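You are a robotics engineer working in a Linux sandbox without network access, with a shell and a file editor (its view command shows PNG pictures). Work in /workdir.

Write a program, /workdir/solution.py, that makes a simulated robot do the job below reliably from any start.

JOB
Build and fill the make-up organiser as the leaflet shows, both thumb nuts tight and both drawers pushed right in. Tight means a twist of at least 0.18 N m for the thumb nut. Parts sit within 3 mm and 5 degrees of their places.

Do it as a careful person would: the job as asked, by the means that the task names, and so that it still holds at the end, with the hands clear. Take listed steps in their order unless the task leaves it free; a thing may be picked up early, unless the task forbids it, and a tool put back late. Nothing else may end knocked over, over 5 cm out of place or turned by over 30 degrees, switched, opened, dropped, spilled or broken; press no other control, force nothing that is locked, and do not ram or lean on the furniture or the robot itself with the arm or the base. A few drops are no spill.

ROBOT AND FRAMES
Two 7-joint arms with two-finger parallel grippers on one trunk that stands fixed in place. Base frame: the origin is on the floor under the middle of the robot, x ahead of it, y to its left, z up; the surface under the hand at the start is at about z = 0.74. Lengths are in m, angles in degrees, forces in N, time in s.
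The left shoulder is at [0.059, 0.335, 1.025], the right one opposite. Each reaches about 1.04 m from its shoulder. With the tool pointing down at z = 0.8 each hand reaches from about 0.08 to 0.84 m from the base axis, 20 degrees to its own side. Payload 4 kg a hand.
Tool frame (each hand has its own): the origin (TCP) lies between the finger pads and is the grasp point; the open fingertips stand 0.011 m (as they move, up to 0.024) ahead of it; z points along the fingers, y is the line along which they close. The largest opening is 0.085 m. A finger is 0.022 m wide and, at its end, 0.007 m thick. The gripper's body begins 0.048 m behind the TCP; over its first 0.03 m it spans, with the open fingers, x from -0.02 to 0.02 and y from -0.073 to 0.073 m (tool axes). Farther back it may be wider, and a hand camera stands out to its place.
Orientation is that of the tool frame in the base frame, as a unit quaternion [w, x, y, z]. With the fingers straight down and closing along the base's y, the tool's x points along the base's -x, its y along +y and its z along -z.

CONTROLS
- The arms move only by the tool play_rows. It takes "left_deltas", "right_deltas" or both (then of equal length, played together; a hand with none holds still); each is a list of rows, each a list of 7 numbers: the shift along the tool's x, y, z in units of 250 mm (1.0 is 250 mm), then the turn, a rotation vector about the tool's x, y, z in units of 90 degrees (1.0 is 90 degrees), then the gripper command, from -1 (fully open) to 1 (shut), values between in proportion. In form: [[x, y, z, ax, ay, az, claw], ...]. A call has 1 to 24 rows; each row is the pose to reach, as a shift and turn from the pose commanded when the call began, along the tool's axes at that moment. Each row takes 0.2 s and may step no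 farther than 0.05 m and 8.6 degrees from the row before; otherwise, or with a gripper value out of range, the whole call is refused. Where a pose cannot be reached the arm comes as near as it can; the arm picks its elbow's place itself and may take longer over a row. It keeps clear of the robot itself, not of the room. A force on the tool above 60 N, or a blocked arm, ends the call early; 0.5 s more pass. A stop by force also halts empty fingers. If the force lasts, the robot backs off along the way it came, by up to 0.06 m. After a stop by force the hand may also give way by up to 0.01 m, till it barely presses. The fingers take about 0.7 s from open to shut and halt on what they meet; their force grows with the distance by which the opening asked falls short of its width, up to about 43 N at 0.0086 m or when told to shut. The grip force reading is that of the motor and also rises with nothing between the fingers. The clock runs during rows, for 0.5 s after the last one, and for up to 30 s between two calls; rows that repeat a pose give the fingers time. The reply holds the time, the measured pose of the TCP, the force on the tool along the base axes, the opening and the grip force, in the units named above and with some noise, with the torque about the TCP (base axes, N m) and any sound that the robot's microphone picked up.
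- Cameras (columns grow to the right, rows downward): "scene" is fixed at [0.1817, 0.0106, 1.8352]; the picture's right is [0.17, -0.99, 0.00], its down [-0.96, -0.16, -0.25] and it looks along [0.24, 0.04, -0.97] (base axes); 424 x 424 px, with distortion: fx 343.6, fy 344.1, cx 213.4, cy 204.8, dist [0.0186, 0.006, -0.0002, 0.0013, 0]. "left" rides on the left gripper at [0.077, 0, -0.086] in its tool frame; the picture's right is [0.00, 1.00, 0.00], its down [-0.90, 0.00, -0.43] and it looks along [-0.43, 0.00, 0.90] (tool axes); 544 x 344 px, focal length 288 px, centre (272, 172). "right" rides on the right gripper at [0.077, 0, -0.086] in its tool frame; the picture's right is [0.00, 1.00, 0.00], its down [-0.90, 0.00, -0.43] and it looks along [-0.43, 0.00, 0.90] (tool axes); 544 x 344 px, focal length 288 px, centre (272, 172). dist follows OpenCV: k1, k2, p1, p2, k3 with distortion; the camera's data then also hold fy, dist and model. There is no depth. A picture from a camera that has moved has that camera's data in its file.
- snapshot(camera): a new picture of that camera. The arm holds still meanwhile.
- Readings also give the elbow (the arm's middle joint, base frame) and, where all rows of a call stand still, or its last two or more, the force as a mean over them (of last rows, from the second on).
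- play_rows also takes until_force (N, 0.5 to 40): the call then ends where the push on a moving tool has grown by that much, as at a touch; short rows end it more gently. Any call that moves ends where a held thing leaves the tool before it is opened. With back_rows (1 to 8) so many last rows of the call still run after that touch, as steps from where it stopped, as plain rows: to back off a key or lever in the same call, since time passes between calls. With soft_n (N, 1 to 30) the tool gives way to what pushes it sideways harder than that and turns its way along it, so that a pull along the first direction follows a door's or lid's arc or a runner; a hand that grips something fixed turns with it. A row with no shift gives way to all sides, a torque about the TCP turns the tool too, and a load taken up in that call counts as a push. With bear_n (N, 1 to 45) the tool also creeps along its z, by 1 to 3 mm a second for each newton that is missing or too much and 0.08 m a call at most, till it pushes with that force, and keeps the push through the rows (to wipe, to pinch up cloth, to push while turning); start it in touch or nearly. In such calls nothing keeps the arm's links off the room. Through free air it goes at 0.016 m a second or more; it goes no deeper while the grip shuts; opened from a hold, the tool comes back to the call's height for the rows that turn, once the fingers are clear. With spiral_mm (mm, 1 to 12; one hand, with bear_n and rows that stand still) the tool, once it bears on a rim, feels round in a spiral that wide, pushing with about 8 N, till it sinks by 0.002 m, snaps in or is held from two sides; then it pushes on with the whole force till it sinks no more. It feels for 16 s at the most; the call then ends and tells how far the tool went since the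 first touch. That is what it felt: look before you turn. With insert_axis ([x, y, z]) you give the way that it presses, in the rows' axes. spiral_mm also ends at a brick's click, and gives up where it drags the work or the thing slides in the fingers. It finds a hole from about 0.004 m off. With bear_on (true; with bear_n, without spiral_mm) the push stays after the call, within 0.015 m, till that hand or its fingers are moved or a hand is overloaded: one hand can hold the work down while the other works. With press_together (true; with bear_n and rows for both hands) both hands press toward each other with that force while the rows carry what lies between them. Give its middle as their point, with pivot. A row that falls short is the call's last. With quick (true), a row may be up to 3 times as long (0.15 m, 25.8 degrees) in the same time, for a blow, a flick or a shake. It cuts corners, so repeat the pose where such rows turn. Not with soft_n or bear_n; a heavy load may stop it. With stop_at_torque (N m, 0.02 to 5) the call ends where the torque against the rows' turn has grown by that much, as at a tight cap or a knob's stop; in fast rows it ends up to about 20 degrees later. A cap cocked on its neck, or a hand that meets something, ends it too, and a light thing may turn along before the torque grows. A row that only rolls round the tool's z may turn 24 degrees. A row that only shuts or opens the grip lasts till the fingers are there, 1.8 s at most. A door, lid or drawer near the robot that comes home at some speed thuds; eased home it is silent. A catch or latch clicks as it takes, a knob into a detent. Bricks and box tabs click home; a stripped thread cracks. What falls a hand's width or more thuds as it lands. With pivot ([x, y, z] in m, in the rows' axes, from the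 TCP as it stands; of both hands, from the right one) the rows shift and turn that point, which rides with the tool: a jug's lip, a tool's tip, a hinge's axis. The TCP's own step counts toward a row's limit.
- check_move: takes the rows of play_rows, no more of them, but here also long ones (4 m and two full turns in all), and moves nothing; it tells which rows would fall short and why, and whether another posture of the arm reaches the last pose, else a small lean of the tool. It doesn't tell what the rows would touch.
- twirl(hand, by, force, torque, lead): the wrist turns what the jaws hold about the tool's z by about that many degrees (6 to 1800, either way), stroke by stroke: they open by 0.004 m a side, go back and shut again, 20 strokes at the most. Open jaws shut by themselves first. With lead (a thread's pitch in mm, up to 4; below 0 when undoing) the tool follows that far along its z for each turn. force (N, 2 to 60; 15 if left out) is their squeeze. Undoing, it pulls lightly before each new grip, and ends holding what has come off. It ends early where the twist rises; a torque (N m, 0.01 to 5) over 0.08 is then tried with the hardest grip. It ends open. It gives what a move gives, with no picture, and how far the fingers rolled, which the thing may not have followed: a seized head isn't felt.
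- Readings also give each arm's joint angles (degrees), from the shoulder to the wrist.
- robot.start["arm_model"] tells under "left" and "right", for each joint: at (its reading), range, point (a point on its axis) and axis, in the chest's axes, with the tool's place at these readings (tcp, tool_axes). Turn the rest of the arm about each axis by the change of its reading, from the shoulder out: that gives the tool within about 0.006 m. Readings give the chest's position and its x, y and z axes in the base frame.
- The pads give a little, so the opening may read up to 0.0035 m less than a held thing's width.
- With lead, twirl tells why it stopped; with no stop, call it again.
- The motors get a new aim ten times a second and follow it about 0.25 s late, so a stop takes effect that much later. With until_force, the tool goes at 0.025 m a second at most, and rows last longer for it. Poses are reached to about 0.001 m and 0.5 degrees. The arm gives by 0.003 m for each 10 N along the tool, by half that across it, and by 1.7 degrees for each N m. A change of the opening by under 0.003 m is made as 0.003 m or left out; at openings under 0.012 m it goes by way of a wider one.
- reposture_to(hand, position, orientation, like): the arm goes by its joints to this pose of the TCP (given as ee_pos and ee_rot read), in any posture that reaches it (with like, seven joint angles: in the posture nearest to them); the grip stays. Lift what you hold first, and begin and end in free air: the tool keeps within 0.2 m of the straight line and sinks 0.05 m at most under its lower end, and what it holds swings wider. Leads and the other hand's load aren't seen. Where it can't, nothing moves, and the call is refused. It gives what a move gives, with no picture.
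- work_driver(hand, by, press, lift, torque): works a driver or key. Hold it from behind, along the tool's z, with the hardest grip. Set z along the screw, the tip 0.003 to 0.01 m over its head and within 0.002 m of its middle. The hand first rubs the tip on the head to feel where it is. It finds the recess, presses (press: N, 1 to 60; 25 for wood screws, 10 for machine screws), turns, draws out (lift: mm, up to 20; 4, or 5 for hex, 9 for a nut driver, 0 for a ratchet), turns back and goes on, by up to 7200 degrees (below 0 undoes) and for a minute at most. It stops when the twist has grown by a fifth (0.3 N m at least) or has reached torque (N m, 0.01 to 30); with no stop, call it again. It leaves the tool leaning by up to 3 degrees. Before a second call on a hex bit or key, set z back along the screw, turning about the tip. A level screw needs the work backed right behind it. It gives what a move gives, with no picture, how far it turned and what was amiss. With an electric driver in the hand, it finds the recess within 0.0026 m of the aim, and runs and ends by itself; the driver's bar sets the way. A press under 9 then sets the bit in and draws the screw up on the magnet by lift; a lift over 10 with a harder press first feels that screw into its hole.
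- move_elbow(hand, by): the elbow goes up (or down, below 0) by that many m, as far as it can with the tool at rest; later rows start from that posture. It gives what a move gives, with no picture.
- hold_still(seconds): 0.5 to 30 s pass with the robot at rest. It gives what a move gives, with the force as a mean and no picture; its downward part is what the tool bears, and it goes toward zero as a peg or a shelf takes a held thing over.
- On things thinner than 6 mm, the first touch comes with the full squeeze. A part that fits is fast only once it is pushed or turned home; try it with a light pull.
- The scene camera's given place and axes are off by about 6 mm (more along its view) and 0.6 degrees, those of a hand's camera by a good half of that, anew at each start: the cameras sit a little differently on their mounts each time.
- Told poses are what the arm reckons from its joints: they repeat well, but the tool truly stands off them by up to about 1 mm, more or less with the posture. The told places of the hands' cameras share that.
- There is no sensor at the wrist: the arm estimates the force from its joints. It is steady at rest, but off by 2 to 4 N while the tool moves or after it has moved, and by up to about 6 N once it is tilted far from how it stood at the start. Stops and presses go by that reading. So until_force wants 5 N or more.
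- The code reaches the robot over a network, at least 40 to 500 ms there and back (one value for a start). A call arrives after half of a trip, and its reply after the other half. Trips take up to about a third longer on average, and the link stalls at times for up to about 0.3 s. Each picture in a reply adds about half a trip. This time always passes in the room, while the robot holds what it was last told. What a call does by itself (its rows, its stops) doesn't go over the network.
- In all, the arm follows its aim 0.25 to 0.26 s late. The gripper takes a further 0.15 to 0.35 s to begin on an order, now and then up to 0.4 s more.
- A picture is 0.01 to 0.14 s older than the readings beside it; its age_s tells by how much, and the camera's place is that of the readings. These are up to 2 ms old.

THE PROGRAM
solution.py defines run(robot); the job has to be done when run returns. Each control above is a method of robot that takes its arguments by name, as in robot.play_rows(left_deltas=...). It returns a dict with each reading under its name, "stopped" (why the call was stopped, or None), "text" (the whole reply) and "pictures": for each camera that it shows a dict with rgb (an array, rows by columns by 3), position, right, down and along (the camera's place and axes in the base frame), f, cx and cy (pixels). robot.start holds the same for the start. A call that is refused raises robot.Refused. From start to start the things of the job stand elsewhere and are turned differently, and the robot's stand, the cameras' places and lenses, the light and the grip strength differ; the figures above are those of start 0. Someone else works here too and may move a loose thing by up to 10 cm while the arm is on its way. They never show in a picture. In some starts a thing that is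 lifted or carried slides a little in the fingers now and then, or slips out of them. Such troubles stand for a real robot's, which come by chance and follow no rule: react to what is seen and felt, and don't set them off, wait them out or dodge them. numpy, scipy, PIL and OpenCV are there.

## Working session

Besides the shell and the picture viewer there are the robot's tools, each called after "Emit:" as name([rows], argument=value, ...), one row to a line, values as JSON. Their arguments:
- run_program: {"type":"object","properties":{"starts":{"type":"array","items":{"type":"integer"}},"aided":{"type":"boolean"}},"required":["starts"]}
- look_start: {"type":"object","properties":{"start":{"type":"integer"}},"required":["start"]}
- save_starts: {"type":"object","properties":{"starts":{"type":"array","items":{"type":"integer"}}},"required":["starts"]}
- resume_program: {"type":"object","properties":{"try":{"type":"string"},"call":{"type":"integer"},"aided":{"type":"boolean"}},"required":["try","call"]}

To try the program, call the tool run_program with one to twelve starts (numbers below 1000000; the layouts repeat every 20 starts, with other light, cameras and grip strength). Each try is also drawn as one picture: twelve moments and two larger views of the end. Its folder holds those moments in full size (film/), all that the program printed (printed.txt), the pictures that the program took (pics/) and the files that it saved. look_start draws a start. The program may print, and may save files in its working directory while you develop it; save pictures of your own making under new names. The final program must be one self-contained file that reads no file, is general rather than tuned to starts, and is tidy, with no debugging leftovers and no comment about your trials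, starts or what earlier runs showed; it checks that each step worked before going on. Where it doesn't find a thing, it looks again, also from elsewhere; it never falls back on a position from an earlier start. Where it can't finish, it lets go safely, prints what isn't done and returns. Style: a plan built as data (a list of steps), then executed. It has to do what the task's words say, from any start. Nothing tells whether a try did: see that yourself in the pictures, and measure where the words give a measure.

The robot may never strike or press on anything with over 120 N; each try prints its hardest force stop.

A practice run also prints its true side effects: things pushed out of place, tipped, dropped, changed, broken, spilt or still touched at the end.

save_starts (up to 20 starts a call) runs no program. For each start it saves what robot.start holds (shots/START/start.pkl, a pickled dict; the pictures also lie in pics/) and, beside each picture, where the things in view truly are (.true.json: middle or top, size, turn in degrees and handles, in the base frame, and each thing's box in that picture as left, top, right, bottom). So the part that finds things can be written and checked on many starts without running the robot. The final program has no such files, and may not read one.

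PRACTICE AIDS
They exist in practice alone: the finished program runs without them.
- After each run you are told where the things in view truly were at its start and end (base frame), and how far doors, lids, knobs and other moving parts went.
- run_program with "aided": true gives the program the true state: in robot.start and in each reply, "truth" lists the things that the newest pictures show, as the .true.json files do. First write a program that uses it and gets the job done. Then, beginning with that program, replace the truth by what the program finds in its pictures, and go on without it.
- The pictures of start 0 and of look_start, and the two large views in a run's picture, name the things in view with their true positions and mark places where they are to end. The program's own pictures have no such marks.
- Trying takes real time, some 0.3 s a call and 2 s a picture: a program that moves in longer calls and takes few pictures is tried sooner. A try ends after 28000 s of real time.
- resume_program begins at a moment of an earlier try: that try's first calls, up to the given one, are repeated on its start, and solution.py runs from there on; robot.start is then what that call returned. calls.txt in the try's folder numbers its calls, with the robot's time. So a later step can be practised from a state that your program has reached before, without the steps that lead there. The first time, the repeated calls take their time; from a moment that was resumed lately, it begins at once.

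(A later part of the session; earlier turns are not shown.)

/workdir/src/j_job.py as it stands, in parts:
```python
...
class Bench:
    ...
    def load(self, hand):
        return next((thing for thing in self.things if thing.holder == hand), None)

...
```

```bash
cd /workdir && cat src/j_job.py
```

```text
# ---------------------------------------------------------------- getting about and looking

SLID = spread(3, 3, 0.3, 0.05, 0.05, 2)
FRAME_PARTS = ("wall", "mirror", "divider", "deck")


def overhead(x, y):
    """The tool pose from which the camera looks straight down on a place of the table."""
    return frame((x, y, TABLE + 0.48), rot("z", -90) @ rot("x", 180)) @ inv(CAMERA_MOUNT)


def within_reach(places):
    return (places[:, 0] > 0.17) & (np.hypot(places[:, 0] - 0.06, np.abs(places[:, 1]) - 0.33) < 0.84)


def facing_robot(places):
    return (np.abs(places[:, 0] - 0.7) < 0.27) & (np.abs(places[:, 1]) < 0.6) & (np.sin(places[:, 2]) < -0.6)


class Bench:
    """The robot at its table: what it knows of the things, and how it gets about among them."""

    def __init__(self, robot):
        self.rig = Rig(robot)
        self.arms = self.rig.arms
        self.things = []
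        self.doubted = []
        self.planner = Planner(robot.start, self.things)
        self.base = None

    def load(self, hand):
        return next((thing for thing in self.things if thing.holder == hand), None)

    def riders(self, holder):
        return [thing for thing in self.things if thing.holder is holder and thing.kind in FRAME_PARTS]

    def doubt(self, thing):
        if thing not in self.doubted:
            log("   doubt", thing.kind, thing.colour)  #dbg
            self.doubted.append(thing)

    def look(self, *hands):
        """New views; loose things that are missing from them are noted."""
        views = self.rig.look(*hands)
        for thing in self.things:
            if thing.holder is None and thing.kind in STANDERS and any(seems_gone(thing, view, self.things) for view in views):
                self.doubt(thing)
        return views

    def try_travel(self, hand, goal):
        """Take a hand to a pose if there is a free way, planning anew where the arm falls short."""
        arm, other, model = self.arms[hand], other_hand(hand), self.planner.arms[hand]
        for _ in range(3):
            rows = self.planner.route(hand, arm.aimed(), model.sign * arm.reading("joint angles")[6], goal,
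                                      round(max(arm.gap(), 0) / MM), self.load(hand), (self.arms[other].pose(), self.load(other)))
            if rows is None:
                return False
            arrived = arm.follow(rows)
            if np.linalg.norm(model.bones(model.solve(arm.told()[None]))[0] - arm.reading("elbow")) > 0.1:
                arm.raise_elbow()
            if arrived:
                return True
        return False

    def travel(self, hand, goal):
        """Take a hand to a pose; the other one steps aside if it is in the way."""
        if not self.try_travel(hand, goal):
            self.park(other_hand(hand))
            if not self.try_travel(hand, goal):
                raise Trouble(f"there is no free way for the {hand} hand")

    def parking(self, hand):
        return overhead(0.42, 0.58 * self.planner.arms[hand].sign)

    def park(self, hand):
        if apart(self.arms[hand].aimed(), self.parking(hand))[0] > 0.02 and not self.try_travel(hand, self.parking(hand)):
            raise Trouble(f"the {hand} hand finds no way aside")

    def make_room(self, hand, tools):
        """Park the other hand if it is too near to these poses."""
        other = other_hand(hand)
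        if self.planner.arm_clearance(hand, np.array(tools), self.load(hand), (self.arms[other].pose(), None)).min() < 0.06:
            self.park(other)

    def stand_at_best(self, hand, tools, merits):
        """Take a hand to the best of these poses that it can get to. Tells whether there was one."""
        if not len(tools):
            return False
        model = self.planner.arms[hand]
        joints, now = model.solve(tools), model.solve(self.arms[hand].aimed()[None])
        costs = np.abs(joints - now).max(1) / 900 + 0.2 * np.exp(-model.room(joints) / 15) - merits
        return any(self.try_travel(hand, tools[index]) for index, in cheapest(costs, 8))

    def watch(self, hand, thing, poses, others=()):
        """Put a hand's camera where it sees much of a thing at these poses, clear of the other arm at `others`."""
        other = other_hand(hand)
        points = thing.shape.points[::max(len(thing.shape.points) // 40, 1)]
        points = np.vstack([apply(pose, points) for pose in poses])
        normal = poses[0][:3, (thing.shape.high - thing.shape.low).argmin()]
        others = [(tool, self.load(other)) for tool in [self.arms[other].pose(), *others]]
        nearest = 0.15 + 0.7 * thing.shape.radius
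        tools = self.planner.viewpoints(hand, points.mean(0), nearest + np.array([0, 0.07, 0.15, 0.25]), (25, 45, 62), others)
        blockers = [(shape, pose, 0) for shape, pose in self.planner.obstacles(thing)]
        blockers += [(gripper_shape(30), tool, 0) for tool, _ in others[:2]]
        shown, merits = {}, []
        for camera in tools @ CAMERA_MOUNT:
            eye, local = camera[:3, 3], apply(inv(camera), points)
            key = tuple(eye.round(3))
            if key not in shown:
                shown[key] = ~hidden(points, eye, blockers)
            across, down = local[:, :2].T / local[:, 2]
            framed = (np.abs(across) < 0.9) & (down > -0.55) & (down < 0.2)
            facing = 0.5 + 0.5 * abs(camera[:3, 2] @ normal) if thing.kind in FRAME_PARTS else 1
            merits.append((shown[key] & framed).mean() * facing * (nearest / local[:, 2].mean()) ** 0.7)
        self.arms[hand].jaws(OPENING)
        return self.stand_at_best(hand, tools, np.array(merits))

    def look_around(self, hand, place, distances, tilts, count):
        """Views of a place from several sides, with the camera turned another way each time."""
        other, views = other_hand(hand), []
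        self.arms[hand].jaws(OPENING)
        tools = self.planner.viewpoints(hand, place, distances, tilts, [(self.arms[other].pose(), self.load(other))])
        for _ in range(count):
            merits = -0.3 * tools[:, 2, 2]
            for view in views:
                taken = view.tools[hand]
                merits += 0.5 * np.exp(-tools[:, :3, 0] @ taken[:3, 0] / 3) - np.exp(
                    -np.linalg.norm((tools - taken) @ CAMERA_MOUNT[:, 3], axis=1) / 0.15)
            if self.stand_at_best(hand, tools, merits):
                views += self.rig.look(hand)
        return views

    def overview(self):
        """Views of the whole table."""
        views = []
        for hand, outer, inner in (("left", 0.48, 0.12), ("right", -0.40, -0.08)):
            if self.load(hand):
                continue
            self.arms[hand].jaws(OPENING)
            for x, y in ((0.62, outer), (0.37, outer), (0.37, inner), (0.62, inner)):
                if self.try_travel(hand, overhead(x, y)):
                    views += self.rig.look(hand)
            for target, heading in (((0.62, inner), (1, 0)), ((0.55, outer * 0.85), (0.5, np.sign(outer)))):
                tools = self.planner.viewpoints(hand, np.r_[target, TABLE], (0.5, 0.56), (30, 40))
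                if self.stand_at_best(hand, tools, 3 * (tools @ CAMERA_MOUNT)[:, :2, 2] @ unit(np.array(heading))):
                    views += self.rig.look(hand)
            self.park(hand)
        return views

    def survey(self, stock):
        """Look the table over, find all things and calibrate the cameras."""
        unknown = Thing("unknown", shift(z=TABLE))
        self.things.append(unknown)
        for hand, arm in self.arms.items():
            arm.go(shift(z=max(1.13 - arm.aimed()[2, 3], 0)) @ arm.aimed())
            model = self.planner.arms[hand]
            arm.swing(self.parking(hand), model.as_read(model.solve(self.parking(hand)[None])[0]))
        views = self.overview()
        self.things.remove(unknown)
        self.take_stock(stock, views)
        for hand in HANDS:
            end = 0.07 * np.sign(self.base.pose[1, 0]) * self.planner.arms[hand].sign
            views += self.look_around(hand, apply(self.base.pose, (end, 0, 0)), (0.22,), (15, 30), 3)
            self.park(hand)
        fit({thing: STANDING for thing in self.things if thing.holder is None and len(thing.shape.points)}, views,
            self.things, (3, 2, 1.5), calibrate=True)
        self.planner.level = self.base.pose[2, 3] - BASE_TOP * MM
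        self.planner.area = cv2.convexHull(np.array([thing.placed()[:2, 3] for thing in self.things], np.float32))
        log("mounts", [md(inv(CAMERA_MOUNT) @ m) for m in self.rig.mounts.values()])  #dbg
        for t in self.things: log("  ", t.kind, t.colour, md(t.placed()))  #dbg

    def take_stock(self, stock, views):
        for kind, colour, rest, riders in stock:
            thing = Thing(kind, np.eye(4), colour)
            riders = [Thing(name, at(*place), holder=thing) for name, place in riders]
            sure = locate(thing, riders, [rest], views, self.things, facing_robot if kind == "leaflet" else within_reach)
            log("found", kind, colour, np.round(sure, 2))  #dbg
            self.things += [thing] + riders
            if kind == "base":
                self.base = thing
            if kind == "deck":
                fit({self.base: STANDING, thing: STANDING}, views, self.things, (6, 4, 2.5, 1.5), calibrate=True)
                self.things.append(Thing("deck rest", thing.pose @ inv(rest)))

    def refind(self, thing):
        """Look again for a thing that isn't where it was: around that place, then all over the table."""
        last, riders = thing.pose, self.riders(thing)
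        known = [other for other in self.things if other not in self.doubted + riders and other.holder not in HANDS]
        free = [hand for hand in (HANDS if last[1, 3] > 0 else HANDS[::-1]) if not self.load(hand)]
        self.park(other_hand(free[0]))
        views = self.look_around(free[0], np.r_[last[:2, 3], TABLE], (0.34, 0.42), (10, 30), 3)
        if views and fit({thing: SLID}, views, self.things, riders=riders)[thing] > 0.7:
            log("   still there", thing.kind, md(inv(last) @ thing.pose))  #dbg
            return
        rests = rests_of(thing.kind)
        for allowed in (lambda places: np.linalg.norm(places[:, :2] - last[:2, 3], axis=1) < 0.25, within_reach):
            rating, share = locate(thing, riders, rests, views, known, allowed) if views else (0, 0)
            log("   refind", thing.kind, round(rating, 2), round(share, 2), md(thing.pose), "moved", md(inv(last) @ thing.pose))  #dbg
            if rating > 0.2 and share > 0.55:
                return
            thing.pose = last
            views += self.overview()
        raise Trouble(f"the {thing.kind} is nowhere to be seen")

    def settle_doubts(self):
        while self.doubted:
            self.refind(self.doubted[0])
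            self.doubted.pop(0)


# ---------------------------------------------------------------- handling parts

IN_HAND = spread(1, 0.4, 1, 0.5, 1, 0.5)
SLIPPED = spread(4, 0.3, 4, 0.4, 8, 0.4)
RACKED = {"wall": spread(0.7, 1, 0.2, 0.1, 1, 0.3), "mirror": spread(1, 0.7, 0.2, 1, 0.1, 0.2),
          "divider": spread(1, 0.7, 0.2, 1, 0.1, 0.2)}


class Hold(NamedTuple):
    """How a hand holds its part: the grip, the part's pose between the pads, and the share of its edges last seen."""
    grip: Grip
    pose: np.ndarray
    share: float


class Handling(Bench):
    """Picking parts up, keeping track of them in the hand, passing them on and putting them down."""

    def __init__(self, robot):
        super().__init__(robot)
        self.holds = {}

    def refit(self, thing, views, freedom):
        """Fit a part that is about to be gripped to new views."""
        rack, before = thing.holder, thing.placed()
        freedom = {thing: RACKED[thing.kind], rack: SLID} if rack else {thing: freedom}
        saved = {member: member.pose for member in freedom}
        share = fit(freedom, views, self.things, (4, 3, 2, 1.5), riders=self.riders(rack) if rack else ())[thing]
        log("   refit", thing.kind, round(share, 2), md(inv(before) @ thing.placed()))  #dbg
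        if share < 0.5:
            for member, pose in saved.items():
                member.pose = pose
            self.doubt(rack or thing)
            raise Trouble(f"the {thing.kind} isn't where it was")

    def pinching(self, hand, grip):
        """Whether the shut fingers have something of this grip's width between them."""
        return max(grip.width - 4, 1.2) < self.arms[hand].gap() / MM < grip.width + 3

    def grasp(self, hand, thing, grip, freedom=SLID):
        """Close a hand on a part; if that fails, the hand draws back."""
        arm = self.arms[hand]
        arm.jaws(grip.opening * MM)
        self.travel(hand, thing.placed() @ grip.pose @ shift(z=-BACK))
        self.refit(thing, self.look(hand), freedom)
        if any(np.linalg.norm((other.placed() - thing.placed())[:2, 3]) < 0.25 for other in self.doubted if other is not thing):
            raise Trouble(f"something near the {thing.kind} was moved")
        start = thing.placed() @ grip.pose @ shift(z=0.006 - BACK)
        arm.go(start)
        try:
            if arm.feel(thing.placed() @ grip.pose, 8, 0.005):
                raise Trouble(f"the fingers met something on their way to the {thing.kind}")
            self.refit(thing, self.look(hand), freedom)
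            arm.jaws(0)
            log("   grasp", hand, thing.kind, "err", md(inv(arm.pose()) @ thing.placed() @ grip.pose), "gap", arm.gap(), grip.width, md(grip.pose))  #dbg
            if not self.pinching(hand, grip):
                raise Trouble(f"the fingers didn't close on the {thing.kind}")
        except Trouble:
            arm.jaws(grip.opening * MM)
            arm.go(start, 0.015)
            self.doubt(thing.holder or thing)
            raise
        thing.holder, thing.pose = hand, inv(arm.pose()) @ thing.placed()
        self.note_hold(hand, grip, 1.0)
        if thing in self.doubted:
            self.doubted.remove(thing)

    def note_hold(self, hand, grip, share):
        """Keep how a part sits between the pads, which leave it free only in their own plane."""
        thing = self.load(hand)
        thing.pose = from_vector(to_vector(thing.pose @ grip.pose) * (1, 0, 1, 0, 1, 0)) @ inv(grip.pose)
        self.holds[hand] = Hold(grip, thing.pose, share)

    def pick(self, hand, thing, grip):
        self.make_room(hand, [thing.placed() @ grip.pose @ shift(z=-back) for back in (0, BACK)])
        self.grasp(hand, thing, grip)
        self.arms[hand].go(moved(self.arms[hand].aimed(), LIFT[-1]), 0.015)
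        self.measure(hand, self.look(hand))

    def measure(self, hand, views):
        """Fit what a hand holds to new views; where its edges have gone, it has slid and is searched for."""
        thing, hold = self.load(hand), self.holds[hand]
        if not self.pinching(hand, hold.grip):
            raise Trouble(f"the {thing.kind} has left the fingers")
        share = fit({thing: IN_HAND}, views, self.things, (4, 3, 2, 1.5), priors={thing: hold.pose})[thing]
        for shifts, turns in (((-4, 0, 4), (-10, -5, 0, 5, 10)), ((-10, -4, 2, 8), range(-60, 61, 8))):
            if share > (min(hold.share - 0.1, 0.8) if len(turns) < 6 else 0.5):
                break
            pad = shift(z=0.012)
            starts = [pad @ at(x, 0, z + 3) @ turn("y", angle) @ inv(pad) @ hold.pose
                      for x, z, angle in product(shifts, shifts, turns)]
            tight = thing.pose
            rough = sorted(starts, key=lambda start: -edge_share(thing, start, views, self.things, 4))
            found = best_fit(thing, rough[:8], SLIPPED, views, self.things, (5, 3.5, 2.5, 1.5))
            log("   slide?", round(share, 2), round(found, 2), md(thing.pose @ inv(tight)))  #dbg
            if found > share + 0.1:
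                self.note_hold(hand, hold.grip, found)
                share = fit({thing: IN_HAND}, views, self.things, (3, 2, 1.5))[thing]
            else:
                thing.pose = tight
        self.holds[hand] = self.holds[hand]._replace(share=share)
        log("   measure", thing.kind, len(views), round(share, 2), "held", md(thing.pose @ hold.grip.pose), self.arms[hand].gap())  #dbg
        if share < 0.4:
            raise Trouble(f"the {thing.kind} isn't in the hand as it was")

    def release(self, hand, holder=None):
        arm, thing = self.arms[hand], self.load(hand)
        pose = arm.pose() @ thing.pose
        arm.jaws(self.holds[hand].grip.opening * MM)
        thing.holder, thing.pose = holder, inv(holder.pose) @ pose if holder else pose
        arm.go(arm.aimed() @ shift(z=-BACK), 0.015)

    def hand_over(self, hand, meeting):
        thing, giver, taker = self.load(hand), self.arms[hand], other_hand(hand)
        self.park(taker)
        self.travel(hand, meeting.pose @ inv(thing.pose))
        self.measure(hand, self.look(hand))
        held = thing.pose
        thing.holder, thing.pose = None, giver.pose() @ held
        try:
            self.grasp(taker, thing, meeting.grip, spread(2, 2, 2, 0.7, 0.7, 0.7))
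        except Trouble:
            thing.holder, thing.pose = hand, held
            self.doubted[:] = [other for other in self.doubted if other is not thing]
            raise
        giver.jaws(self.holds[hand].grip.opening * MM)
        giver.go(giver.aimed() @ shift(z=-BACK), 0.015)
        self.park(hand)
        self.measure(taker, self.look(taker))

    def set_down(self, hand, berth):
        arm, thing = self.arms[hand], self.load(hand)
        self.make_room(hand, [berth.pose @ inv(thing.pose)])
        self.travel(hand, moved(berth.pose, LIFT[-1]) @ inv(thing.pose))
        self.measure(hand, self.look(hand))
        arm.go(moved(berth.pose, 0.015 * UP) @ inv(thing.pose))
        arm.feel(moved(berth.pose, -0.001 * UP) @ inv(thing.pose))
        self.release(hand)
        thing.pose = berth.pose

    def recover(self):
        """After a mishap, note what has left the hands; it will be looked for below where it was lost."""
        for hand, arm in self.arms.items():
            thing = self.load(hand)
            if thing and not self.pinching(hand, self.holds[hand].grip):
                pose = arm.pose() @ thing.pose
                thing.holder, thing.pose = None, flat(*pose[:2, 3], self.planner.level, yaw_of(pose))
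                self.doubt(thing)
                arm.go(moved(arm.aimed(), 0.03 * UP))
```

```bash
cd /workdir && cat src/k_fitting.py; cat exp_main.py exp_lib.py mk.py
```

```text
# ---------------------------------------------------------------- putting parts in their seats

IN_PLACE = spread(1.5, 1.5, 3, 1.5, 1.5, 1.5)
TIGHT = 0.28


class Step(NamedTuple):
    """A part, its seat on the base and the way from there into free air (mm), and how it is put there."""
    name: str
    kind: str
    seat: tuple
    way: tuple
    method: str
    colour: str = None


class Fitting:
    """One hand brings a part into its seat, while the other hand's camera watches."""

    def __init__(self, job, hand, step, thing, symmetry):
        self.job, self.hand, self.step, self.thing, self.symmetry = job, hand, step, thing, symmetry
        self.arm = job.arms[hand]
        self.cameras = [hand]

    def run(self):
        try:
            self.hover()
            getattr(self, self.step.method)()
        except Trouble:
            self.withdraw()
            raise
        self.confirm()

    def seat(self):
        return self.job.base.pose @ at(*self.step.seat)

    def tool(self, away):
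        """The tool's pose when the part is `away` from its seat."""
        return self.seat() @ away @ self.symmetry @ inv(self.thing.pose)

    def away(self):
        """Where the part is, as seen from its seat."""
        return inv(self.seat()) @ self.thing.placed(self.job.rig.tools()) @ inv(self.symmetry)

    def height(self, x=0):
        """How many mm the part is above its seat, at this place along it."""
        return apply(self.away(), (x * MM, 0, 0))[2] / MM

    def hover(self):
        """Bring the part to the outer end of its way, and the other hand's camera to where it sees that."""
        job, other = self.job, other_hand(self.hand)
        tools = [self.tool(at(*offset)) for offset in self.step.way]
        inner, outer = tools[0], tools[-1]
        tools.append(inner @ shift(z=-BACK))
        job.make_room(self.hand, tools)
        job.travel(self.hand, moved(outer, 0.012 * UP))
        if job.watch(other, self.thing, [inner @ self.thing.pose, outer @ self.thing.pose], tools):
            self.cameras = [other, self.hand]

    def withdraw(self):
        """Take a part that is still held back out along its way."""
        if self.thing.holder == self.hand and np.linalg.norm(self.away()[:3, 3]) < 0.12:
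            way = np.array(self.step.way) * MM
            for start, end in zip(way, way[1:]):
                left = max((end - self.away()[:3, 3]) @ unit(end - start), 0)
                self.arm.feel(moved(self.arm.aimed(), self.seat()[:3, :3] @ unit(end - start) * left), 15)

    def track_base(self, views):
        job, base = self.job, self.job.base
        riders = [rider for rider in job.riders(base) if rider is not self.thing]
        last = base.pose
        share = fit({base: SLID}, views, job.things, (4, 3, 2, 1.5), riders=riders)[base]
        if share < 0.65:
            starts = [last @ flat(x * MM, y * MM, 0, yaw) for x, y, yaw in product((-5, 0, 5), (-5, 0, 5), (-2, 0, 2))]
            share = best_fit(base, [base.pose] + starts, SLID, views, job.things, riders=riders)
        log("   base", round(share, 2), md(inv(last) @ base.pose))  #dbg
        if share < 0.5:
            base.pose = last
            job.doubt(base)
            raise Trouble("the base isn't where it was")

    def measure(self):
        views = self.job.look(*self.cameras)
        self.job.measure(self.hand, views)
        self.track_base(views)

    def advance(self, away):
        """Set the part on course, then move it on to `away` or till it meets something."""
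        goal, now = self.tool(away), self.arm.aimed()
        left = (now - goal)[:3, 3] @ self.seat()[:3, :3]
        left = left * (np.abs(left) == np.abs(left).max())
        first = moved(goal, self.seat()[:3, :3] @ (left - np.clip(left, -0.002, 0.002)))
        rows = np.concatenate([between(now, first, 0.003), between(first, goal, 0.003)])
        stopped = self.arm.play(rows, free=away[2, 3] > 0.012, until_force=5)
        log("   advance", md(away)[:3], "stopped" if stopped else "", md(self.away()), self.arm.reading("ft_force"))  #dbg

    def feel_in(self):
        """Feel round for the opening, bearing on the rim."""
        self.arm.bear(-UP, 8, spiral_mm=2)
        log("   spiral", md(self.away()), self.arm.reading("ft_force"))  #dbg

    def lower(self, offset, slack=2.2):
        """Lower the part to `offset` (mm); where it lands on a rim, feel for the opening."""
        enough = max(offset[2], 0) + slack
        for yaw in (0, 0, 0.5, -0.5, 1, -1):
            self.measure()
            if self.height() > enough:
                self.advance(at(*offset) @ turn("z", yaw * 0.06 / max(self.thing.shape.radius, 0.06)))
            if self.height() > enough:
                self.feel_in()
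            if self.height() < enough:
                return
            self.arm.go(moved(self.arm.pose(), 0.004 * UP))
        raise Trouble(f"the {self.step.name} doesn't go in")

    def insert(self):
        """Lower the part down its way and let go."""
        for offset in self.step.way[::-1]:
            if self.height() > offset[2] + 2.2:
                self.lower(offset)
        self.job.release(self.hand, self.job.base)

    def lay(self):
        """Thread the deck onto the stud by the hand, swing its far end onto the other stud, and lower it."""
        end = STUD_X * np.sign((self.symmetry @ inv(self.thing.pose))[0, 3])

        def ends(near, far):
            """The deck with its holes at these (y, z) from their seats."""
            slope_y, slope_z = np.degrees(np.subtract(near, far) / (2 * end))
            return at(end, *near) @ turn("z", slope_y) @ turn("y", -slope_z) @ at(-end, 0, 0)

        def swing(near, far, width):
            rows = [self.tool(ends((0, near), (width * share, far))) for share in (-1, -0.5, 0, 0.5, 1, 1, 0.5, 0, -0.5, -1, -1, 0)]
            self.arm.play(rows, free=False)

        for near, far in (((-4, 42), (-4, 42)), ((-4, 26), (-5, 29)), ((0, 21), (-3, 26)), ((0, 10), (-3, 20))):
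            self.measure()
            self.advance(ends(near, far))
        if self.height(end) > 13:
            self.feel_in()
        for width in (3, 4, 5, 6):
            if self.height(end) > 13:
                raise Trouble("the deck doesn't go over the stud")
            swing(9, 16 - width, width)
            self.measure()
            log("   ends", self.height(end), self.height(-end))  #dbg
            if self.height(-end) < 17.5 - width:
                break
        else:
            raise Trouble("the deck doesn't go over the far stud")
        self.advance(ends((0, -1), (0, -2)))
        if self.height(end) > 2.2:
            self.feel_in()
        self.measure()
        log("   ends", self.height(end), self.height(-end))  #dbg
        if self.height(-end) > 2.2:
            swing(0, -3, 2)
        self.job.release(self.hand, self.job.base)

    def screw(self):
        """Set the nut on its stud and spin it down till it is tight."""
        job, arm = self.job, self.arm
        for offset in self.step.way[:0:-1]:
            self.lower(offset)
        self.lower((0, 0, 5), 4.5)
        arm.jaws(0.036)
        self.thing.holder, self.thing.pose = job.base, at(*self.step.seat) @ self.symmetry
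        job.park(other_hand(self.hand))
        self.cameras = [self.hand]
        checkpoint(job, "on stud")  #dbg
        for _ in range(8):
            yaw = yaw_of(inv(self.seat()) @ arm.aimed())
            arm.go(self.seat() @ flat(0, 0, 0.0055 + fingertip(0.026), yaw) @ turn("x", 180))
            reason = arm.twirl(720, lead=1.0, torque=TIGHT)
            self.inspect()
            if reason and "torque asked" in reason:
                arm.go(arm.aimed() @ shift(z=-BACK), 0.015)
                return
        raise Trouble(f"the {self.step.name} doesn't get tight")

    def slide(self):
        """Start the drawer in its bay, let go of it and push it home."""
        inner, mouth, above = np.array(self.step.way)
        for offset in (above, mouth):
            self.measure()
            self.advance(at(*offset))
        for x, z in ((0, 0), (0, -0.7), (0, 0.7), (0.8, 0), (-0.8, 0), (0, -1.4)):
            self.measure()
            self.advance(at(*mouth + (x, 10, z)))
            self.measure()
            if self.away()[1, 3] / MM > mouth[1] + 8:
                break
            self.advance(at(*mouth))
        else:
            raise Trouble(f"{self.step.name} doesn't go into its bay")
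        self.advance(at(*inner))
        self.measure()
        self.job.release(self.hand, self.job.base)
        checkpoint(self.job, "drawer started")  #dbg
        self.push()

    def push(self):
        """Push the drawer by its knob, with shut fingers, till it stops."""
        job, pushes = self.job, pushes_of("drawer")
        clear = min(self.away()[1, 3] / MM, 0) - 8
        berth = Berth(self.seat(), np.array([(0, 0, 0), (0, clear * MM, 0)]) @ self.seat()[:3, :3].T)
        costs = np.array([job.planner.rate(hand, self.thing, pushes, berth) + (hand != self.hand) for hand in HANDS])
        if not np.isfinite(costs).any():
            raise Trouble(f"no hand gets at the knob of {self.step.name}")
        (side, index), = cheapest(costs, 1)
        hand, push = HANDS[side], pushes[index].pose
        arm = job.arms[hand]
        arm.jaws(0)
        job.make_room(hand, [self.seat() @ push])
        job.travel(hand, self.seat() @ at(0, clear, 0) @ push)
        log("   push", hand, md(push), md(self.away()))  #dbg
        met = arm.feel(self.seat() @ at(0, 1.5, 0) @ push)
        log("   pushed", met, md(inv(self.seat()) @ arm.pose() @ inv(push)), arm.reading("ft_force"))  #dbg
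        self.thing.pose = inv(job.base.pose) @ self.seat() @ at(0, min((inv(self.seat()) @ arm.pose() @ inv(push))[1, 3] / MM, 0), 0)
        arm.go(self.seat() @ at(0, -8, 0) @ push)
        arm.go(arm.aimed() @ shift(z=-BACK), 0.015)

    def inspect(self):
        """Fit the part, let go of, to new pictures. Gives the share of its edges that were found."""
        job, thing = self.job, self.thing
        views = job.look(*self.cameras)
        self.track_base(views)
        home = at(*self.step.seat) @ self.symmetry
        share = best_fit(thing, [home, thing.pose, home @ at(0, 0, 6)], IN_PLACE, views, job.things)
        log("   inspect", self.step.name, round(share, 2), md(self.away()))  #dbg
        return share

    def is_home(self):
        away, shape = self.away(), self.thing.shape
        feet = shape.corners[shape.corners[:, 2] == shape.low[2]]
        return (np.abs(apply(away, feet) - feet)[:, 2].max() < 0.0024 and away[2, 2] > np.cos(np.radians(4))
                and np.linalg.norm((apply(away, shape.middle) - shape.middle)[:2]) < 0.0026)

    def confirm(self):
        """Make sure that the part sits in its seat, with a second look from elsewhere if the first leaves doubt."""
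        job, thing = self.job, self.thing
        share = self.inspect()
        if share < 0.5 or not self.is_home():
            self.cameras = [hand for hand in HANDS if job.watch(hand, thing, [thing.placed()])] or self.cameras
            share = self.inspect()
        if share >= 0.5 and thing.kind == "drawer" and not self.is_home():
            self.push()
            share = self.inspect()
        if share < 0.5 or not self.is_home():
            thing.holder, thing.pose = None, thing.placed()
            if share < 0.5:
                job.doubt(thing)
            raise Trouble(f"the {self.step.name} doesn't sit in its place")
        thing.pose = at(*self.step.seat) @ self.symmetry


class Job(Handling):
    """Works through the steps of a plan."""

    def __init__(self, robot):
        super().__init__(robot)
        self.seated = {}

    def memory(self):  #dbg
        return dict(holds={h: (tuple(g.grip), g.pose, g.share) for h, g in self.holds.items()}, area=self.planner.area, seated={k: self.things.index(t) for k, t in self.seated.items()}, doubted=[self.things.index(t) for t in self.doubted])  #dbg

    def berth(self, step):
        return Berth(self.base.pose @ at(*step.seat), np.array(step.way) * MM @ self.base.pose[:3, :3].T)

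    def do(self, step):
        """Bring a part to its seat, by as many changes of grip and fresh starts as that takes."""
        troubles = []
        for _ in range(20):
            try:
                self.settle_doubts()
                self.work_on(step)
            except Trouble as trouble:
                log("!! trouble", trouble)  #dbg
                checkpoint(self, "trouble")  #dbg
                troubles.append(trouble)
                if len(troubles) > 5:
                    raise
                self.recover()
            if step.name in self.seated:
                return
        raise Trouble(f"the {step.name} didn't get to its place")

    def work_on(self, step):
        """Do the next thing that brings a step on."""
        hand = next((hand for hand in HANDS if self.load(hand)), None)
        berth = self.berth(step)
        if hand is None:
            loose = [thing for thing in self.things if thing.kind == step.kind and thing not in self.seated.values()
                     and step.colour in (None, thing.colour)]
            choice = self.planner.fetching(loose, berth)
            if choice is None:
                return self.clear_way(loose[0], berth)
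            return self.pick(*choice)
        thing = self.load(hand)
        grip, start = self.holds[hand].grip._replace(pose=inv(thing.pose)), thing.placed(self.rig.tools())
        if thing.kind != step.kind or step.colour not in (None, thing.colour):
            return self.put_aside(hand)
        target = (self.planner.seating(hand, thing, grip, start, berth)
                  or self.planner.detour(hand, thing, grip, start, self.planner.offers(thing, berth)))
        if target is None:
            raise Trouble(f"the {step.kind} can't be brought to its place in this grip")
        if isinstance(target, Meeting):
            self.hand_over(hand, target)
        elif target.way is LIFT:
            self.set_down(hand, target)
        else:
            checkpoint(self, "held " + step.name)  #dbg
            Fitting(self, hand, step, thing, inv(berth.pose) @ target.pose).run()
            self.seated[step.name] = thing

    def clear_way(self, thing, berth):
        """Pick up the loose thing that keeps a part from its seat."""
        loose = [other for other in self.things if other.holder is None and other.kind in STANDERS and other.kind != thing.kind]
        for other in sorted(loose, key=lambda other: apart(other.pose, berth.pose)[0])[:3]:
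            self.planner.ignored = [other]
            blocks = self.planner.fetching([thing], berth) is not None
            self.planner.ignored = []
            grips = grips_of(other.kind)
            costs = np.array([self.planner.rate(hand, other, grips, Berth(other.pose, LIFT)) for hand in HANDS])
            for side, index in cheapest(costs, 1) if blocks else []:
                return self.pick(HANDS[side], other, grips[index])
        raise Trouble(f"there is no way to bring a {thing.kind} to its place")

    def put_aside(self, hand):
        """Stand what a hand holds on a free spot well away from the organiser."""
        thing = self.load(hand)
        grip, start = self.holds[hand].grip._replace(pose=inv(thing.pose)), thing.placed(self.rig.tools())
        shunned = apply(self.base.pose, [(x, -0.07, 0) for x in (-0.12, 0, 0.12)])
        berth = self.planner.spot(hand, thing, grip, start, [(hand, grip)], shunned)
        if berth is None:
            raise Trouble(f"there is no free spot for the {thing.kind}")
        self.set_down(hand, berth)
def make_job(robot):
    state = pickle.loads(zlib.decompress(base64.b64decode(STATE)))
    if state: robot.start.update(state['model'])
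    DEV['model'] = {k: robot.start[k] for k in ('arm_model', 'chest position')}
    job = DEV['job'] = Job(robot)
    if state:
        DEV['calls'] = state['call']
        job.things += [Thing(k, p, c) for k, c, p, h in state['things']]
        for t, (k, c, p, h) in zip(job.things, state['things']): t.holder = job.things[h] if isinstance(h, int) else h
        job.base = job.things[0]; job.planner.level = job.base.pose[2, 3] - .016; job.rig.mounts.update(state['mounts'])
        for h, (o, aim, claw) in state['arms'].items(): a = job.arms[h]; a.offset, a.aim, a.claw = o, aim, claw
        e = state['extra']; job.planner.area = e['area']; job.seated = {k: job.things[i] for k, i in e['seated'].items()}
        if 'doubted' in e: job.holds = {h: Hold(Grip(*g), p, s) for h, (g, p, s) in e['holds'].items()}; job.doubted = [job.things[i] for i in e['doubted']]
    return job
def script(job):
    job.recover()
    if job.base is None: job.survey(STOCK)
    for step in PLAN:
        if step.name not in job.seated:
            checkpoint(job, step.name); job.do(step)
    checkpoint(job, 'end')
def run(robot):
    job = make_job(robot)
    try: script(job)
    except Exception as e:
        log(traceback.format_exc()); print(repr(e))
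    save()


import pickle, time, zlib, base64, traceback
np.set_printoptions(suppress=True, linewidth=200, precision=2)
DEV = dict(calls=0, shots=[], job=None, log=[], t0=time.time(), states={})
def log(*a):
    line = ' '.join(str(x) for x in a); DEV['log'].append(line)
    with open('log.txt', 'a') as f: f.write('%d| %s\n' % (DEV['calls'], line))
def md(T):
    v = to_vector(T); return np.round(np.r_[v[:3] * 1000, np.degrees(v[3:])], 2)
def called(rig, control, arguments):
    DEV['calls'] += 1; r = rig.readings
    notes = [l for l in r['text'].split('\n') if l.strip() and not l.startswith(('left_', 'right_', 'chest', 'clock', 'left joints', 'right joints'))]
    h = arguments.get('hand') or ('left' if 'left_deltas' in arguments else 'right' if 'right_deltas' in arguments else None)
    with open('calls.log', 'a') as f:
        f.write('%d %.1f %s %s %s' % (DEV['calls'], r['clock'], control, h, {k: (len(v) if 'deltas' in k else v) for k, v in arguments.items() if k not in ('hand', 'position', 'orientation', 'like')}))
        if h: f.write(' p%s F%s M%s g%s/%s q%s' % (np.round(np.array(r[h + '_ee_pos']) * 1000, 1).tolist(), r[h + '_ft_force'], r[h + '_wrist_torque'], r[h + '_finger_gap'], r[h + '_finger_force'], [round(q) for q in r[h + '_joint angles']]))
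        f.write(' %s %s\n' % (r['stopped'] or '', notes or ''))
    if notes and not all('touch' in n or 'commanded pose lies' in n for n in notes): log('   note', control, h, r['stopped'], notes)
def frozen(things):
    return [(t.kind, t.colour, t.pose.copy(), things.index(t.holder) if isinstance(t.holder, Thing) else t.holder) for t in things]
def pictured(views):
    for v in views:
        DEV['calls'] += 1
        DEV['shots'].append(dict(rgb=v.rgb.astype(np.uint8), f=v.focal, cx=v.centre[0] + .5, cy=v.centre[1] + .5, hand=v.hand, tools=v.tools, gaps=v.gaps, call=DEV['calls'], mounts=dict(v.mounts), things=frozen(DEV['job'].things) if DEV['job'] else [], tag=''))
def checkpoint(job, tag):
    DEV['states'][DEV['calls']] = dict(tag=tag, things=frozen(job.things), mounts=dict(job.rig.mounts), arms={h: (a.offset, a.aim, a.claw) for h, a in job.rig.arms.items()}, model=DEV['model'], extra=job.memory())
    log('== checkpoint', tag, 'clock', job.rig.readings['clock'], 'real %.0f' % (time.time() - DEV['t0']))
def save():
    pickle.dump(DEV['shots'], open('shots.pkl', 'wb')); pickle.dump(DEV['states'], open('states.pkl', 'wb'))
"""mk.py [experiment.py] [resume=TRY:CALL]  -> solution.py (dev build); mk.py final -> final build"""
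import sys,glob,pickle,base64,zlib,re
src=''.join(open(f).read() for f in sorted(glob.glob('/workdir/src/*.py')))
args=sys.argv[1:]
if args==['final']:
    out='\n'.join(l for l in src.split('\n') if not l.rstrip().endswith('#dbg'))
    out=re.sub(r'\n{3,}(?=    )','\n\n',out)
else:
    out=src+open('/workdir/exp_lib.py').read()
    state=None
    for a in args:
        if a.startswith('resume='):
            run,call=a[7:].split(':'); S=pickle.load(open(glob.glob(f'/workdir/runs/{run}*')[0]+'/states.pkl','rb'))
            state=S[int(call)]; state['call']=int(call); print('resume at',state['tag'])
    out+='STATE = %r\n'%(base64.b64encode(zlib.compress(pickle.dumps(state))).decode())
    out+=open('/workdir/exp_main.py').read()
    for a in args:
        if a.endswith('.py'): out+=open(a).read()
open('/workdir/solution.py','w').write(out); compile(out,'solution.py','exec')
```

```bash
cd /workdir && W=200 ./lg.sh 018 | sed -n 150,175p; cat lg.sh vw.py dry.py; ls runs; ls runs/018*; python - <<'E'
import json
d=json.load(open('/workdir/start0/pics/000_scene.json')); print(d.keys())
import glob
f=glob.glob('/workdir/shots/0/pics/*scene*.true.json'); print(f)
for t in json.load(open(f[0])): print(t)
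E
```

```text
697| note play_rows left stopped in row 3 (left hand): it sank and bears again, or is held from two sides; the commanded pose is now the measured one ['the left tool went since the first touch: [0.000
697| spiral [-2.21 -0.56 9.46 -0.09 0.73 -0.64] [-0.5, -0.9, 0.4]
701| measure lipstick 2 0.83 held [-0.57 -0.34 -0.45 0.38 1.51 -0.16] 0.0185
701| base 0.78 [0.21 -0.02 -0.22 0.01 -0. 0.01]
702| advance [0. 0. -1.] stopped [-2.53 -0.48 11.85 -0.13 0.72 0.06] [-1.0, 0.9, -0.2]
703| spiral [-1.72 -0.11 9.45 -0.17 0.41 -0.68] [-6.5, 2.8, 9.9]
704| short left [0.12 -0.06 4. -0.07 -0.09 -0.41] [42.4, 36.5, 33.5, 104.8, -28.6, 46.9, -101.7]
708| measure lipstick 2 0.86 held [-0.77 -0.17 -0.4 0.2 1.98 -0.15] 0.0185
708| base 0.65 [0.28 -0.03 0.19 0.07 0.03 -0.11]
709| advance [0. 0. -1.] stopped [-2.06 0.05 9.91 -0.18 0.62 -0.32] [-3.2, 2.9, 0.7]
710| spiral [-1.44 -0.41 9.59 0.56 0.01 -1.14] [1.7, 1.8, 6.8]
714| measure lipstick 2 0.84 held [-1.15 0.03 -0.57 -0.04 0.84 -0.09] 0.0185
714| base 0.81 [-3.85 -0.24 -0.08 0.05 0.06 -0.34]
715| advance [0. 0. -1.] stopped [5.05 0.4 9.76 0.55 -0.76 0.94] [0.9, -1.0, 0.7]
716| spiral [5.09 0.57 9.66 0.97 -0.73 0.03] [1.9, 1.6, 6.7]
720| measure lipstick 2 0.81 held [-1.16 0.18 -0.56 -0.12 0.91 -0.08] 0.0185
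720| base 0.79 [0.59 -0.34 -0.2 0.04 0.02 -0.16]
721| advance [0. 0. -1.] stopped [3.13 0.84 9.99 0.68 -0.22 -0.55] [-0.3, 0.0, 0.8]
722| spiral [4.05 1.14 9.9 1.05 -0.52 -1.44] [3.0, 1.2, 6.5]
725| !! trouble the red lipstick doesn't go in
725| == checkpoint trouble clock 1829.9 real 716
725| == checkpoint held red lipstick clock 1829.9 real 716
730| measure lipstick 2 0.87 held [-0.91 -0.19 -0.84 -0.02 1.82 -0.16] 0.0185
730| base 0.79 [0.51 -0.07 -0.2 0.03 0.06 0.06]
731| advance [0. 0. 67.] [0.28 -1.57 66.97 -0.38 -0.05 0.12] [0.2, -0.4, 0.1]
734| measure lipstick 2 0.84 held [-0.99 -0.23 -0.75 -0.12 1.85 -0.13] 0.0185
#!/bin/bash
# lg.sh RUN [from-pattern]
cat runs/$1*/log.txt | sed -n "/${2:-.}/,\$p" | grep -v 'note play_rows .*force on the tool changed' | grep -v 'note move_elbow' | sed -e 's/  */ /g' -e 's/\[ /[/g' | cut -c1-${W:-230}
"""vw.py RUN call[:kind[:zoom[:pad]]]...  overlay of the model (as it was at the NEXT look, or that look with suffix b) on pictures"""
from devlib import *
S=load(sys.argv[1]); ims=[]
def world(s):
    th=[Thing(k,p,c) for k,c,p,h in s['things']]
    for t,(k,c,p,h) in zip(th,s['things']): t.holder=th[h] if isinstance(h,int) else h
    return th
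for a in sys.argv[2:]:
    f=a.split(':'); before=f[0].endswith('b'); c=int(f[0].rstrip('b')); i=min(range(len(S)),key=lambda i:abs(S[i]['call']-c)); s=S[i]
    nxt=next((x for x in S[i:] if x['call']>s['call']+1),s); th=world(s if before else nxt); v=views2([s],s['mounts'])[0]
    kind=f[1] if len(f)>1 else ''; z=int(f[2]) if len(f)>2 else 1; pad=int(f[3]) if len(f)>3 else 30
    sel=[t for t in th if t.kind==kind]
    if sel:
        sel=[min(sel,key=lambda t:min(np.linalg.norm(t.placed(v.tools)[:3,3]-v.tools[h][:3,3]) for h in HANDS))]
        px=v.project(apply(sel[0].placed(v.tools),sel[0].shape.surface(.01))); lo=np.maximum(px.min(0)-pad,0).astype(int)*z; hi=np.maximum(px.max(0)+pad,5).astype(int)*z
    im=draw(v,[t for t in th if len(t.shape.points) and (t in sel or t.kind=='base' or t.holder is th[0] or not kind)] if kind!='raw' else [],th,z=z,crop=False)[::-1,::-1]
    if sel: im=im[lo[1]:hi[1],lo[0]:hi[0]]
    ims.append(im)
sheet_out(ims,W=max(1100,min(1660,sum(i.shape[1]+4 for i in ims))))
"""dry.py N...  kinematic dry run of the plan on layout N (tmp/worldN.pkl);  dry.py RUN:CALL from a checkpoint"""
import glob,pickle,sys,time,traceback
for f in sorted(glob.glob('/workdir/src/*.py')): exec(compile(open(f).read(),f,'exec'),globals())
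np.set_printoptions(precision=2,suppress=True,linewidth=180)
DEV={}; VERB='-v' in sys.argv; OUT=[]
def log(*a):
    if a[0]=='!! trouble': OUT.append('[%s]'%a[1])
    if VERB: print(*a)
def md(T): v=to_vector(T); return np.round(np.r_[v[:3]*1000,np.degrees(v[3:])],1)
def called(*a): pass
def pictured(*a): pass
def checkpoint(job,tag): log('==',tag)
def fit(freedom,*a,**k): return {t:1.0 for t in freedom}
def seems_gone(*a): return False
class Fake:
    class Refused(Exception): pass
    def __init__(s,model,tools):
        s.model=model; s.tools=dict(tools); s.gap={h:.085 for h in HANDS}; s.width={h:0 for h in HANDS}; s.kin={h:Kinematics(model,h) for h in HANDS}; s.rows=0
        s.start={**model,**s.read()}
    def read(s):
        r={'stopped':None,'text':'','clock':s.rows*.2}
        for h in HANDS:
            T=s.tools[h]; x,y,z,w=Rotation.from_matrix(T[:3,:3]).as_quat(); j=s.kin[h].solve(T[None])
            r.update({h+'_ee_pos':T[:3,3].copy(),h+'_ee_rot':[w,x,y,z],h+'_finger_gap':s.gap[h],h+'_joint angles':s.kin[h].as_read(j[0]),h+'_elbow':s.kin[h].bones(j)[0][0],h+'_ft_force':[0,0,0],h+'_wrist_torque':[0,0,0],h+'_finger_force':0})
        return r
    def play_rows(s,**k):
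        for h in HANDS:
            if h+'_deltas' in k:
                R=np.array(k[h+'_deltas']); s.rows+=len(R)+3
                P=[np.eye(4)]+[from_vector(np.r_[r[:3]*.25,r[3:6]*np.pi/2]) for r in R]
                for a,b in zip(P,P[1:]):
                    d,an=apart(a,b)
                    if d>.05 or an>8.6 and not (d<.005 and an<24): raise s.Refused('step %.3f %.1f'%(d,an))
                s.tools[h]=s.tools[h]@P[-1]; s.gap[h]=(1-R[-1,6])/2*.085 or s.width[h]
        return s.read()
    def hold_still(s,**k): s.rows+=3; return s.read()
    def move_elbow(s,**k): return s.read()
    def twirl(s,hand,**k): s.gap[hand]=.035; return {**s.read(),'stopped':'torque asked'}
    def snapshot(s,camera):
        C=s.tools[camera]@CAMERA_MOUNT; s.rows+=2
        return {'pictures':{camera:dict(rgb=np.zeros((8,8,3)),f=288,cx=272,cy=172,position=C[:3,3],right=C[:3,0],down=C[:3,1],along=C[:3,2])}}
def note(x): OUT.append(x); log('##',x)
def spy(cls,name,fn):
    old=getattr(cls,name)
    def new(self,*a,**k):
        return fn(old,self,*a,**k)
    setattr(cls,name,new)
def _grasp(old,self,hand,thing,grip,*a,**k):
    self.rig.robot.width[hand]=grip.width*MM; note(hand[0].upper()+thing.kind[:2]); return old(self,hand,thing,grip,*a,**k)
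def _watch(old,self,*a,**k):
    r=old(self,*a,**k)
    if not r: note('(blind)')
    return r
spy(Job,'release',lambda old,self,hand,*a:(old(self,hand,*a),self.rig.robot.width.update({hand:0}))[0]); spy(Job,'grasp',_grasp); spy(Job,'watch',_watch)
spy(Job,'hand_over',lambda old,self,*a:(note('(over)'),old(self,*a))[1]); spy(Job,'set_down',lambda old,self,*a:(note('(down)'),old(self,*a))[1])
if os.path.exists('/workdir/dry_patch.py') if (os:=__import__('os')) else 0: exec(open('/workdir/dry_patch.py').read())
MODEL=pickle.load(open('/workdir/shots/0/start.pkl','rb')); MODEL={k:MODEL[k] for k in ('arm_model','chest position')}
def from_state(run,call):
    st=pickle.load(open(glob.glob(f'/workdir/runs/{run}*')[0]+'/states.pkl','rb'))[int(call)]
    job=Job(Fake(st['model'],{h:shift(*o)@aim for h,(o,aim,c) in st['arms'].items()}))
    job.things+=[Thing(k,p,c) for k,c,p,h in st['things']]
    for t,(k,c,p,h) in zip(job.things,st['things']): t.holder=job.things[h] if isinstance(h,int) else h
    job.base=job.things[0]; job.planner.level=job.base.pose[2,3]-.016; e=st['extra']; job.holds={h:Hold(Grip(*g),p,s) for h,(g,p,s) in e['holds'].items()} if 'doubted' in e else {}; job.planner.area=e['area']; job.seated={k:job.things[i] for k,i in e['seated'].items()}
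    for h in HANDS:
        if job.load(h): job.rig.robot.width[h]=job.rig.robot.gap[h]=job.holds[h].grip.width*MM; job.arms[h].claw=1
    job.rig.call('hold_still'); return job
def from_layout(n):
    job=Job(Fake(MODEL,{h:overhead(.42,.58*(1 if h=='left' else -1)) for h in HANDS})); rack=None
    for k,c,p in pickle.load(open(f'/workdir/tmp/world{n}.pkl','rb')):
        t=Thing(k,p,c); job.things.append(t)
        if 'rack' in k: rack=t
        if k in('wall','mirror','divider'): t.holder,t.pose=rack,inv(rack.pose)@p
        if k=='deck': job.things.append(Thing('deck rest',p@shift(z=-.011)))
    job.base=job.things[0]; job.planner.level=job.base.pose[2,3]-.016; job.planner.area=cv2.convexHull(np.array([t.placed()[:2,3] for t in job.things],np.float32)); return job
if __name__=='__main__':
    for a in sys.argv[1:]:
        if a[0]=='-': continue
        job=from_state(*a.split(':')) if ':' in a else from_layout(int(a)); OUT.clear(); t0=time.time()
        for step in PLAN:
            if step.name in job.seated: continue
            try: job.do(step)
            except Trouble as e:
                note('!!%s: %s'%(step.name,e))
                if VERB: traceback.print_exc()
                t=next((t for t in job.things if t.holder in HANDS),None) or next(t for t in job.things if t.kind==step.kind and t.holder is not job.base and step.colour in (None,t.colour))
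                t.holder,t.pose=job.base,at(*step.seat); job.seated[step.name]=t
                for h in HANDS: job.rig.robot.tools[h]=job.arms[h].aim=overhead(.42,.58*(1 if h=='left' else -1))
                job.rig.call('hold_still')
        print(a,' '.join(OUT),'%.0fs/%.0fs'%(time.time()-t0,job.rig.robot.rows*.2),flush=True)
002_start0
003_start0
004_start0
005_start0
006_start0
007_start0
008_start0
009_start0
009_start1
009_start2
009_start3
009_start4
009_start5
009_start6
009_start7
009_start8
009_start9
010_start10
010_start11
010_start12
010_start13
010_start14
010_start15
010_start16
010_start17
010_start18
010_start19
011_start0
012_start0
013_start0
014_start0
015_start0
016_start0
017_start0
018_start0
calls.log
calls.txt
film
film.png
log.txt
pics
printed.txt
shots.pkl
solution.py
states.pkl
dict_keys(['position', 'right', 'down', 'along', 'f', 'cx', 'cy', 'fy', 'dist', 'model', 'age_s'])
['/workdir/shots/0/pics/000_scene.true.json']
time_s
things
```

```bash
cd /workdir && OMP_NUM_THREADS=1 python vw.py 018 544:cup:3:40 545:cup:2:30 588:cup:3:40 589:cup:2:30 && grep -E '^5(4[0-9]|5[0-3]|8[6-9]|9[0-2]) ' runs/018*/calls.log | cut -c1-420
```

```text
542 1371.1 play_rows right {'right_deltas': 5, 'until_force': 5} p[502.7, 277.9, 943.7] F[-1.3, -0.6, 2.0] M[-0.16, 0.05, 0.01] g0.0026/37.4 q[59, 60, 0, 30, 14, 77, -43]  
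543 1372.4 hold_still None {'seconds': 0.5}  
546 1376.1 play_rows right {'right_deltas': 20, 'until_force': 5} p[502.7, 278.5, 936.0] F[-0.1, -0.2, 2.5] M[-0.2, 0.29, -0.1] g0.0026/38.0 q[60, 60, 1, 31, 14, 76, -44] stopped in row 6 (right hand): the force on the tool changed by as much as was asked; the commanded pose now lies on the row's line, as far along as the tool got ["stopped in row 6 (right hand): the force on the tool changed by as much as was asked;
547 1379.5 play_rows right {'right_deltas': 3, 'bear_n': 8, 'insert_axis': [-0.33194906950045394, -0.03456956201011524, 0.9426636519141978], 'spiral_mm': 2} p[501.5, 280.0, 931.2] F[0.0, -0.4, 3.9] M[-0.37, 0.38, -0.09] g0.0033/37.5 q[61, 62, 2, 27, 15, 79, -42] stopped in row 3 (right hand): it sank and bears again, or is held from two sides; the commanded pose is now the measured one ['the right tool went since the
548 1380.7 play_rows right {'right_deltas': 1} p[501.4, 280.5, 934.5] F[0.1, -1.3, 1.8] M[0.09, 0.36, -0.08] g0.0026/37.3 q[61, 62, 2, 27, 15, 79, -42]  
549 1382.1 hold_still None {'seconds': 0.5}  
552 1385.3 play_rows right {'right_deltas': 20, 'until_force': 5} p[504.0, 277.6, 937.2] F[0.2, -0.9, 3.2] M[-0.18, 0.25, -0.13] g0.0033/37.4 q[59, 59, 0, 33, 14, 74, -44] stopped in row 4 (right hand): the force on the tool changed by as much as was asked; the commanded pose now lies on the row's line, as far along as the tool got ["stopped in row 4 (right hand): the force on the tool changed by as much as was asked
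553 1402.8 play_rows right {'right_deltas': 3, 'bear_n': 8, 'insert_axis': [-0.3312061123084651, -0.013095516826658507, 0.9434675503739147], 'spiral_mm': 2} p[501.1, 277.2, 928.8] F[-0.4, -0.5, 9.2] M[-0.45, 0.17, 0.05] g0.004/38.6 q[60, 60, 1, 34, 14, 74, -42]  ['the right tool went since the first touch: [-0.0025, -0.0005, -0.0066]']
586 1508.5 play_rows right {'right_deltas': 4, 'until_force': 5} p[504.8, 279.8, 943.1] F[0.9, -1.3, 1.8] M[0.06, 0.49, 0.07] g0.0026/37.9 q[59, 62, 1, 26, 11, 80, -41]  
587 1510.0 hold_still None {'seconds': 0.5}  
590 1516.3 play_rows right {'right_deltas': 20, 'until_force': 5} p[504.4, 279.0, 883.7] F[1.0, -0.2, 0.7] M[-0.19, 0.44, 0.07] g0.0026/38.2 q[59, 62, 2, 35, 11, 70, -43]  
591 1519.0 play_rows right {'right_deltas': 8, 'until_force': 5} p[504.1, 278.5, 862.8] F[-0.1, -1.3, 2.1] M[0.15, 0.28, 0.05] g0.0026/37.8 q[59, 63, 2, 38, 11, 67, -44] stopped in row 8 (right hand): the force on the tool changed by as much as was asked; the commanded pose now lies on the row's line, as far along as the tool got ["stopped in row 8 (right hand): the force on the tool changed by as much as was asked; 
592 1520.5 play_rows right {'right_deltas': 1} p[504.1, 278.5, 862.7] F[-0.2, -1.4, 1.9] M[0.11, 0.28, 0.04] g0.0158/0.0 q[59, 63, 2, 38, 11, 67, -44]  
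```

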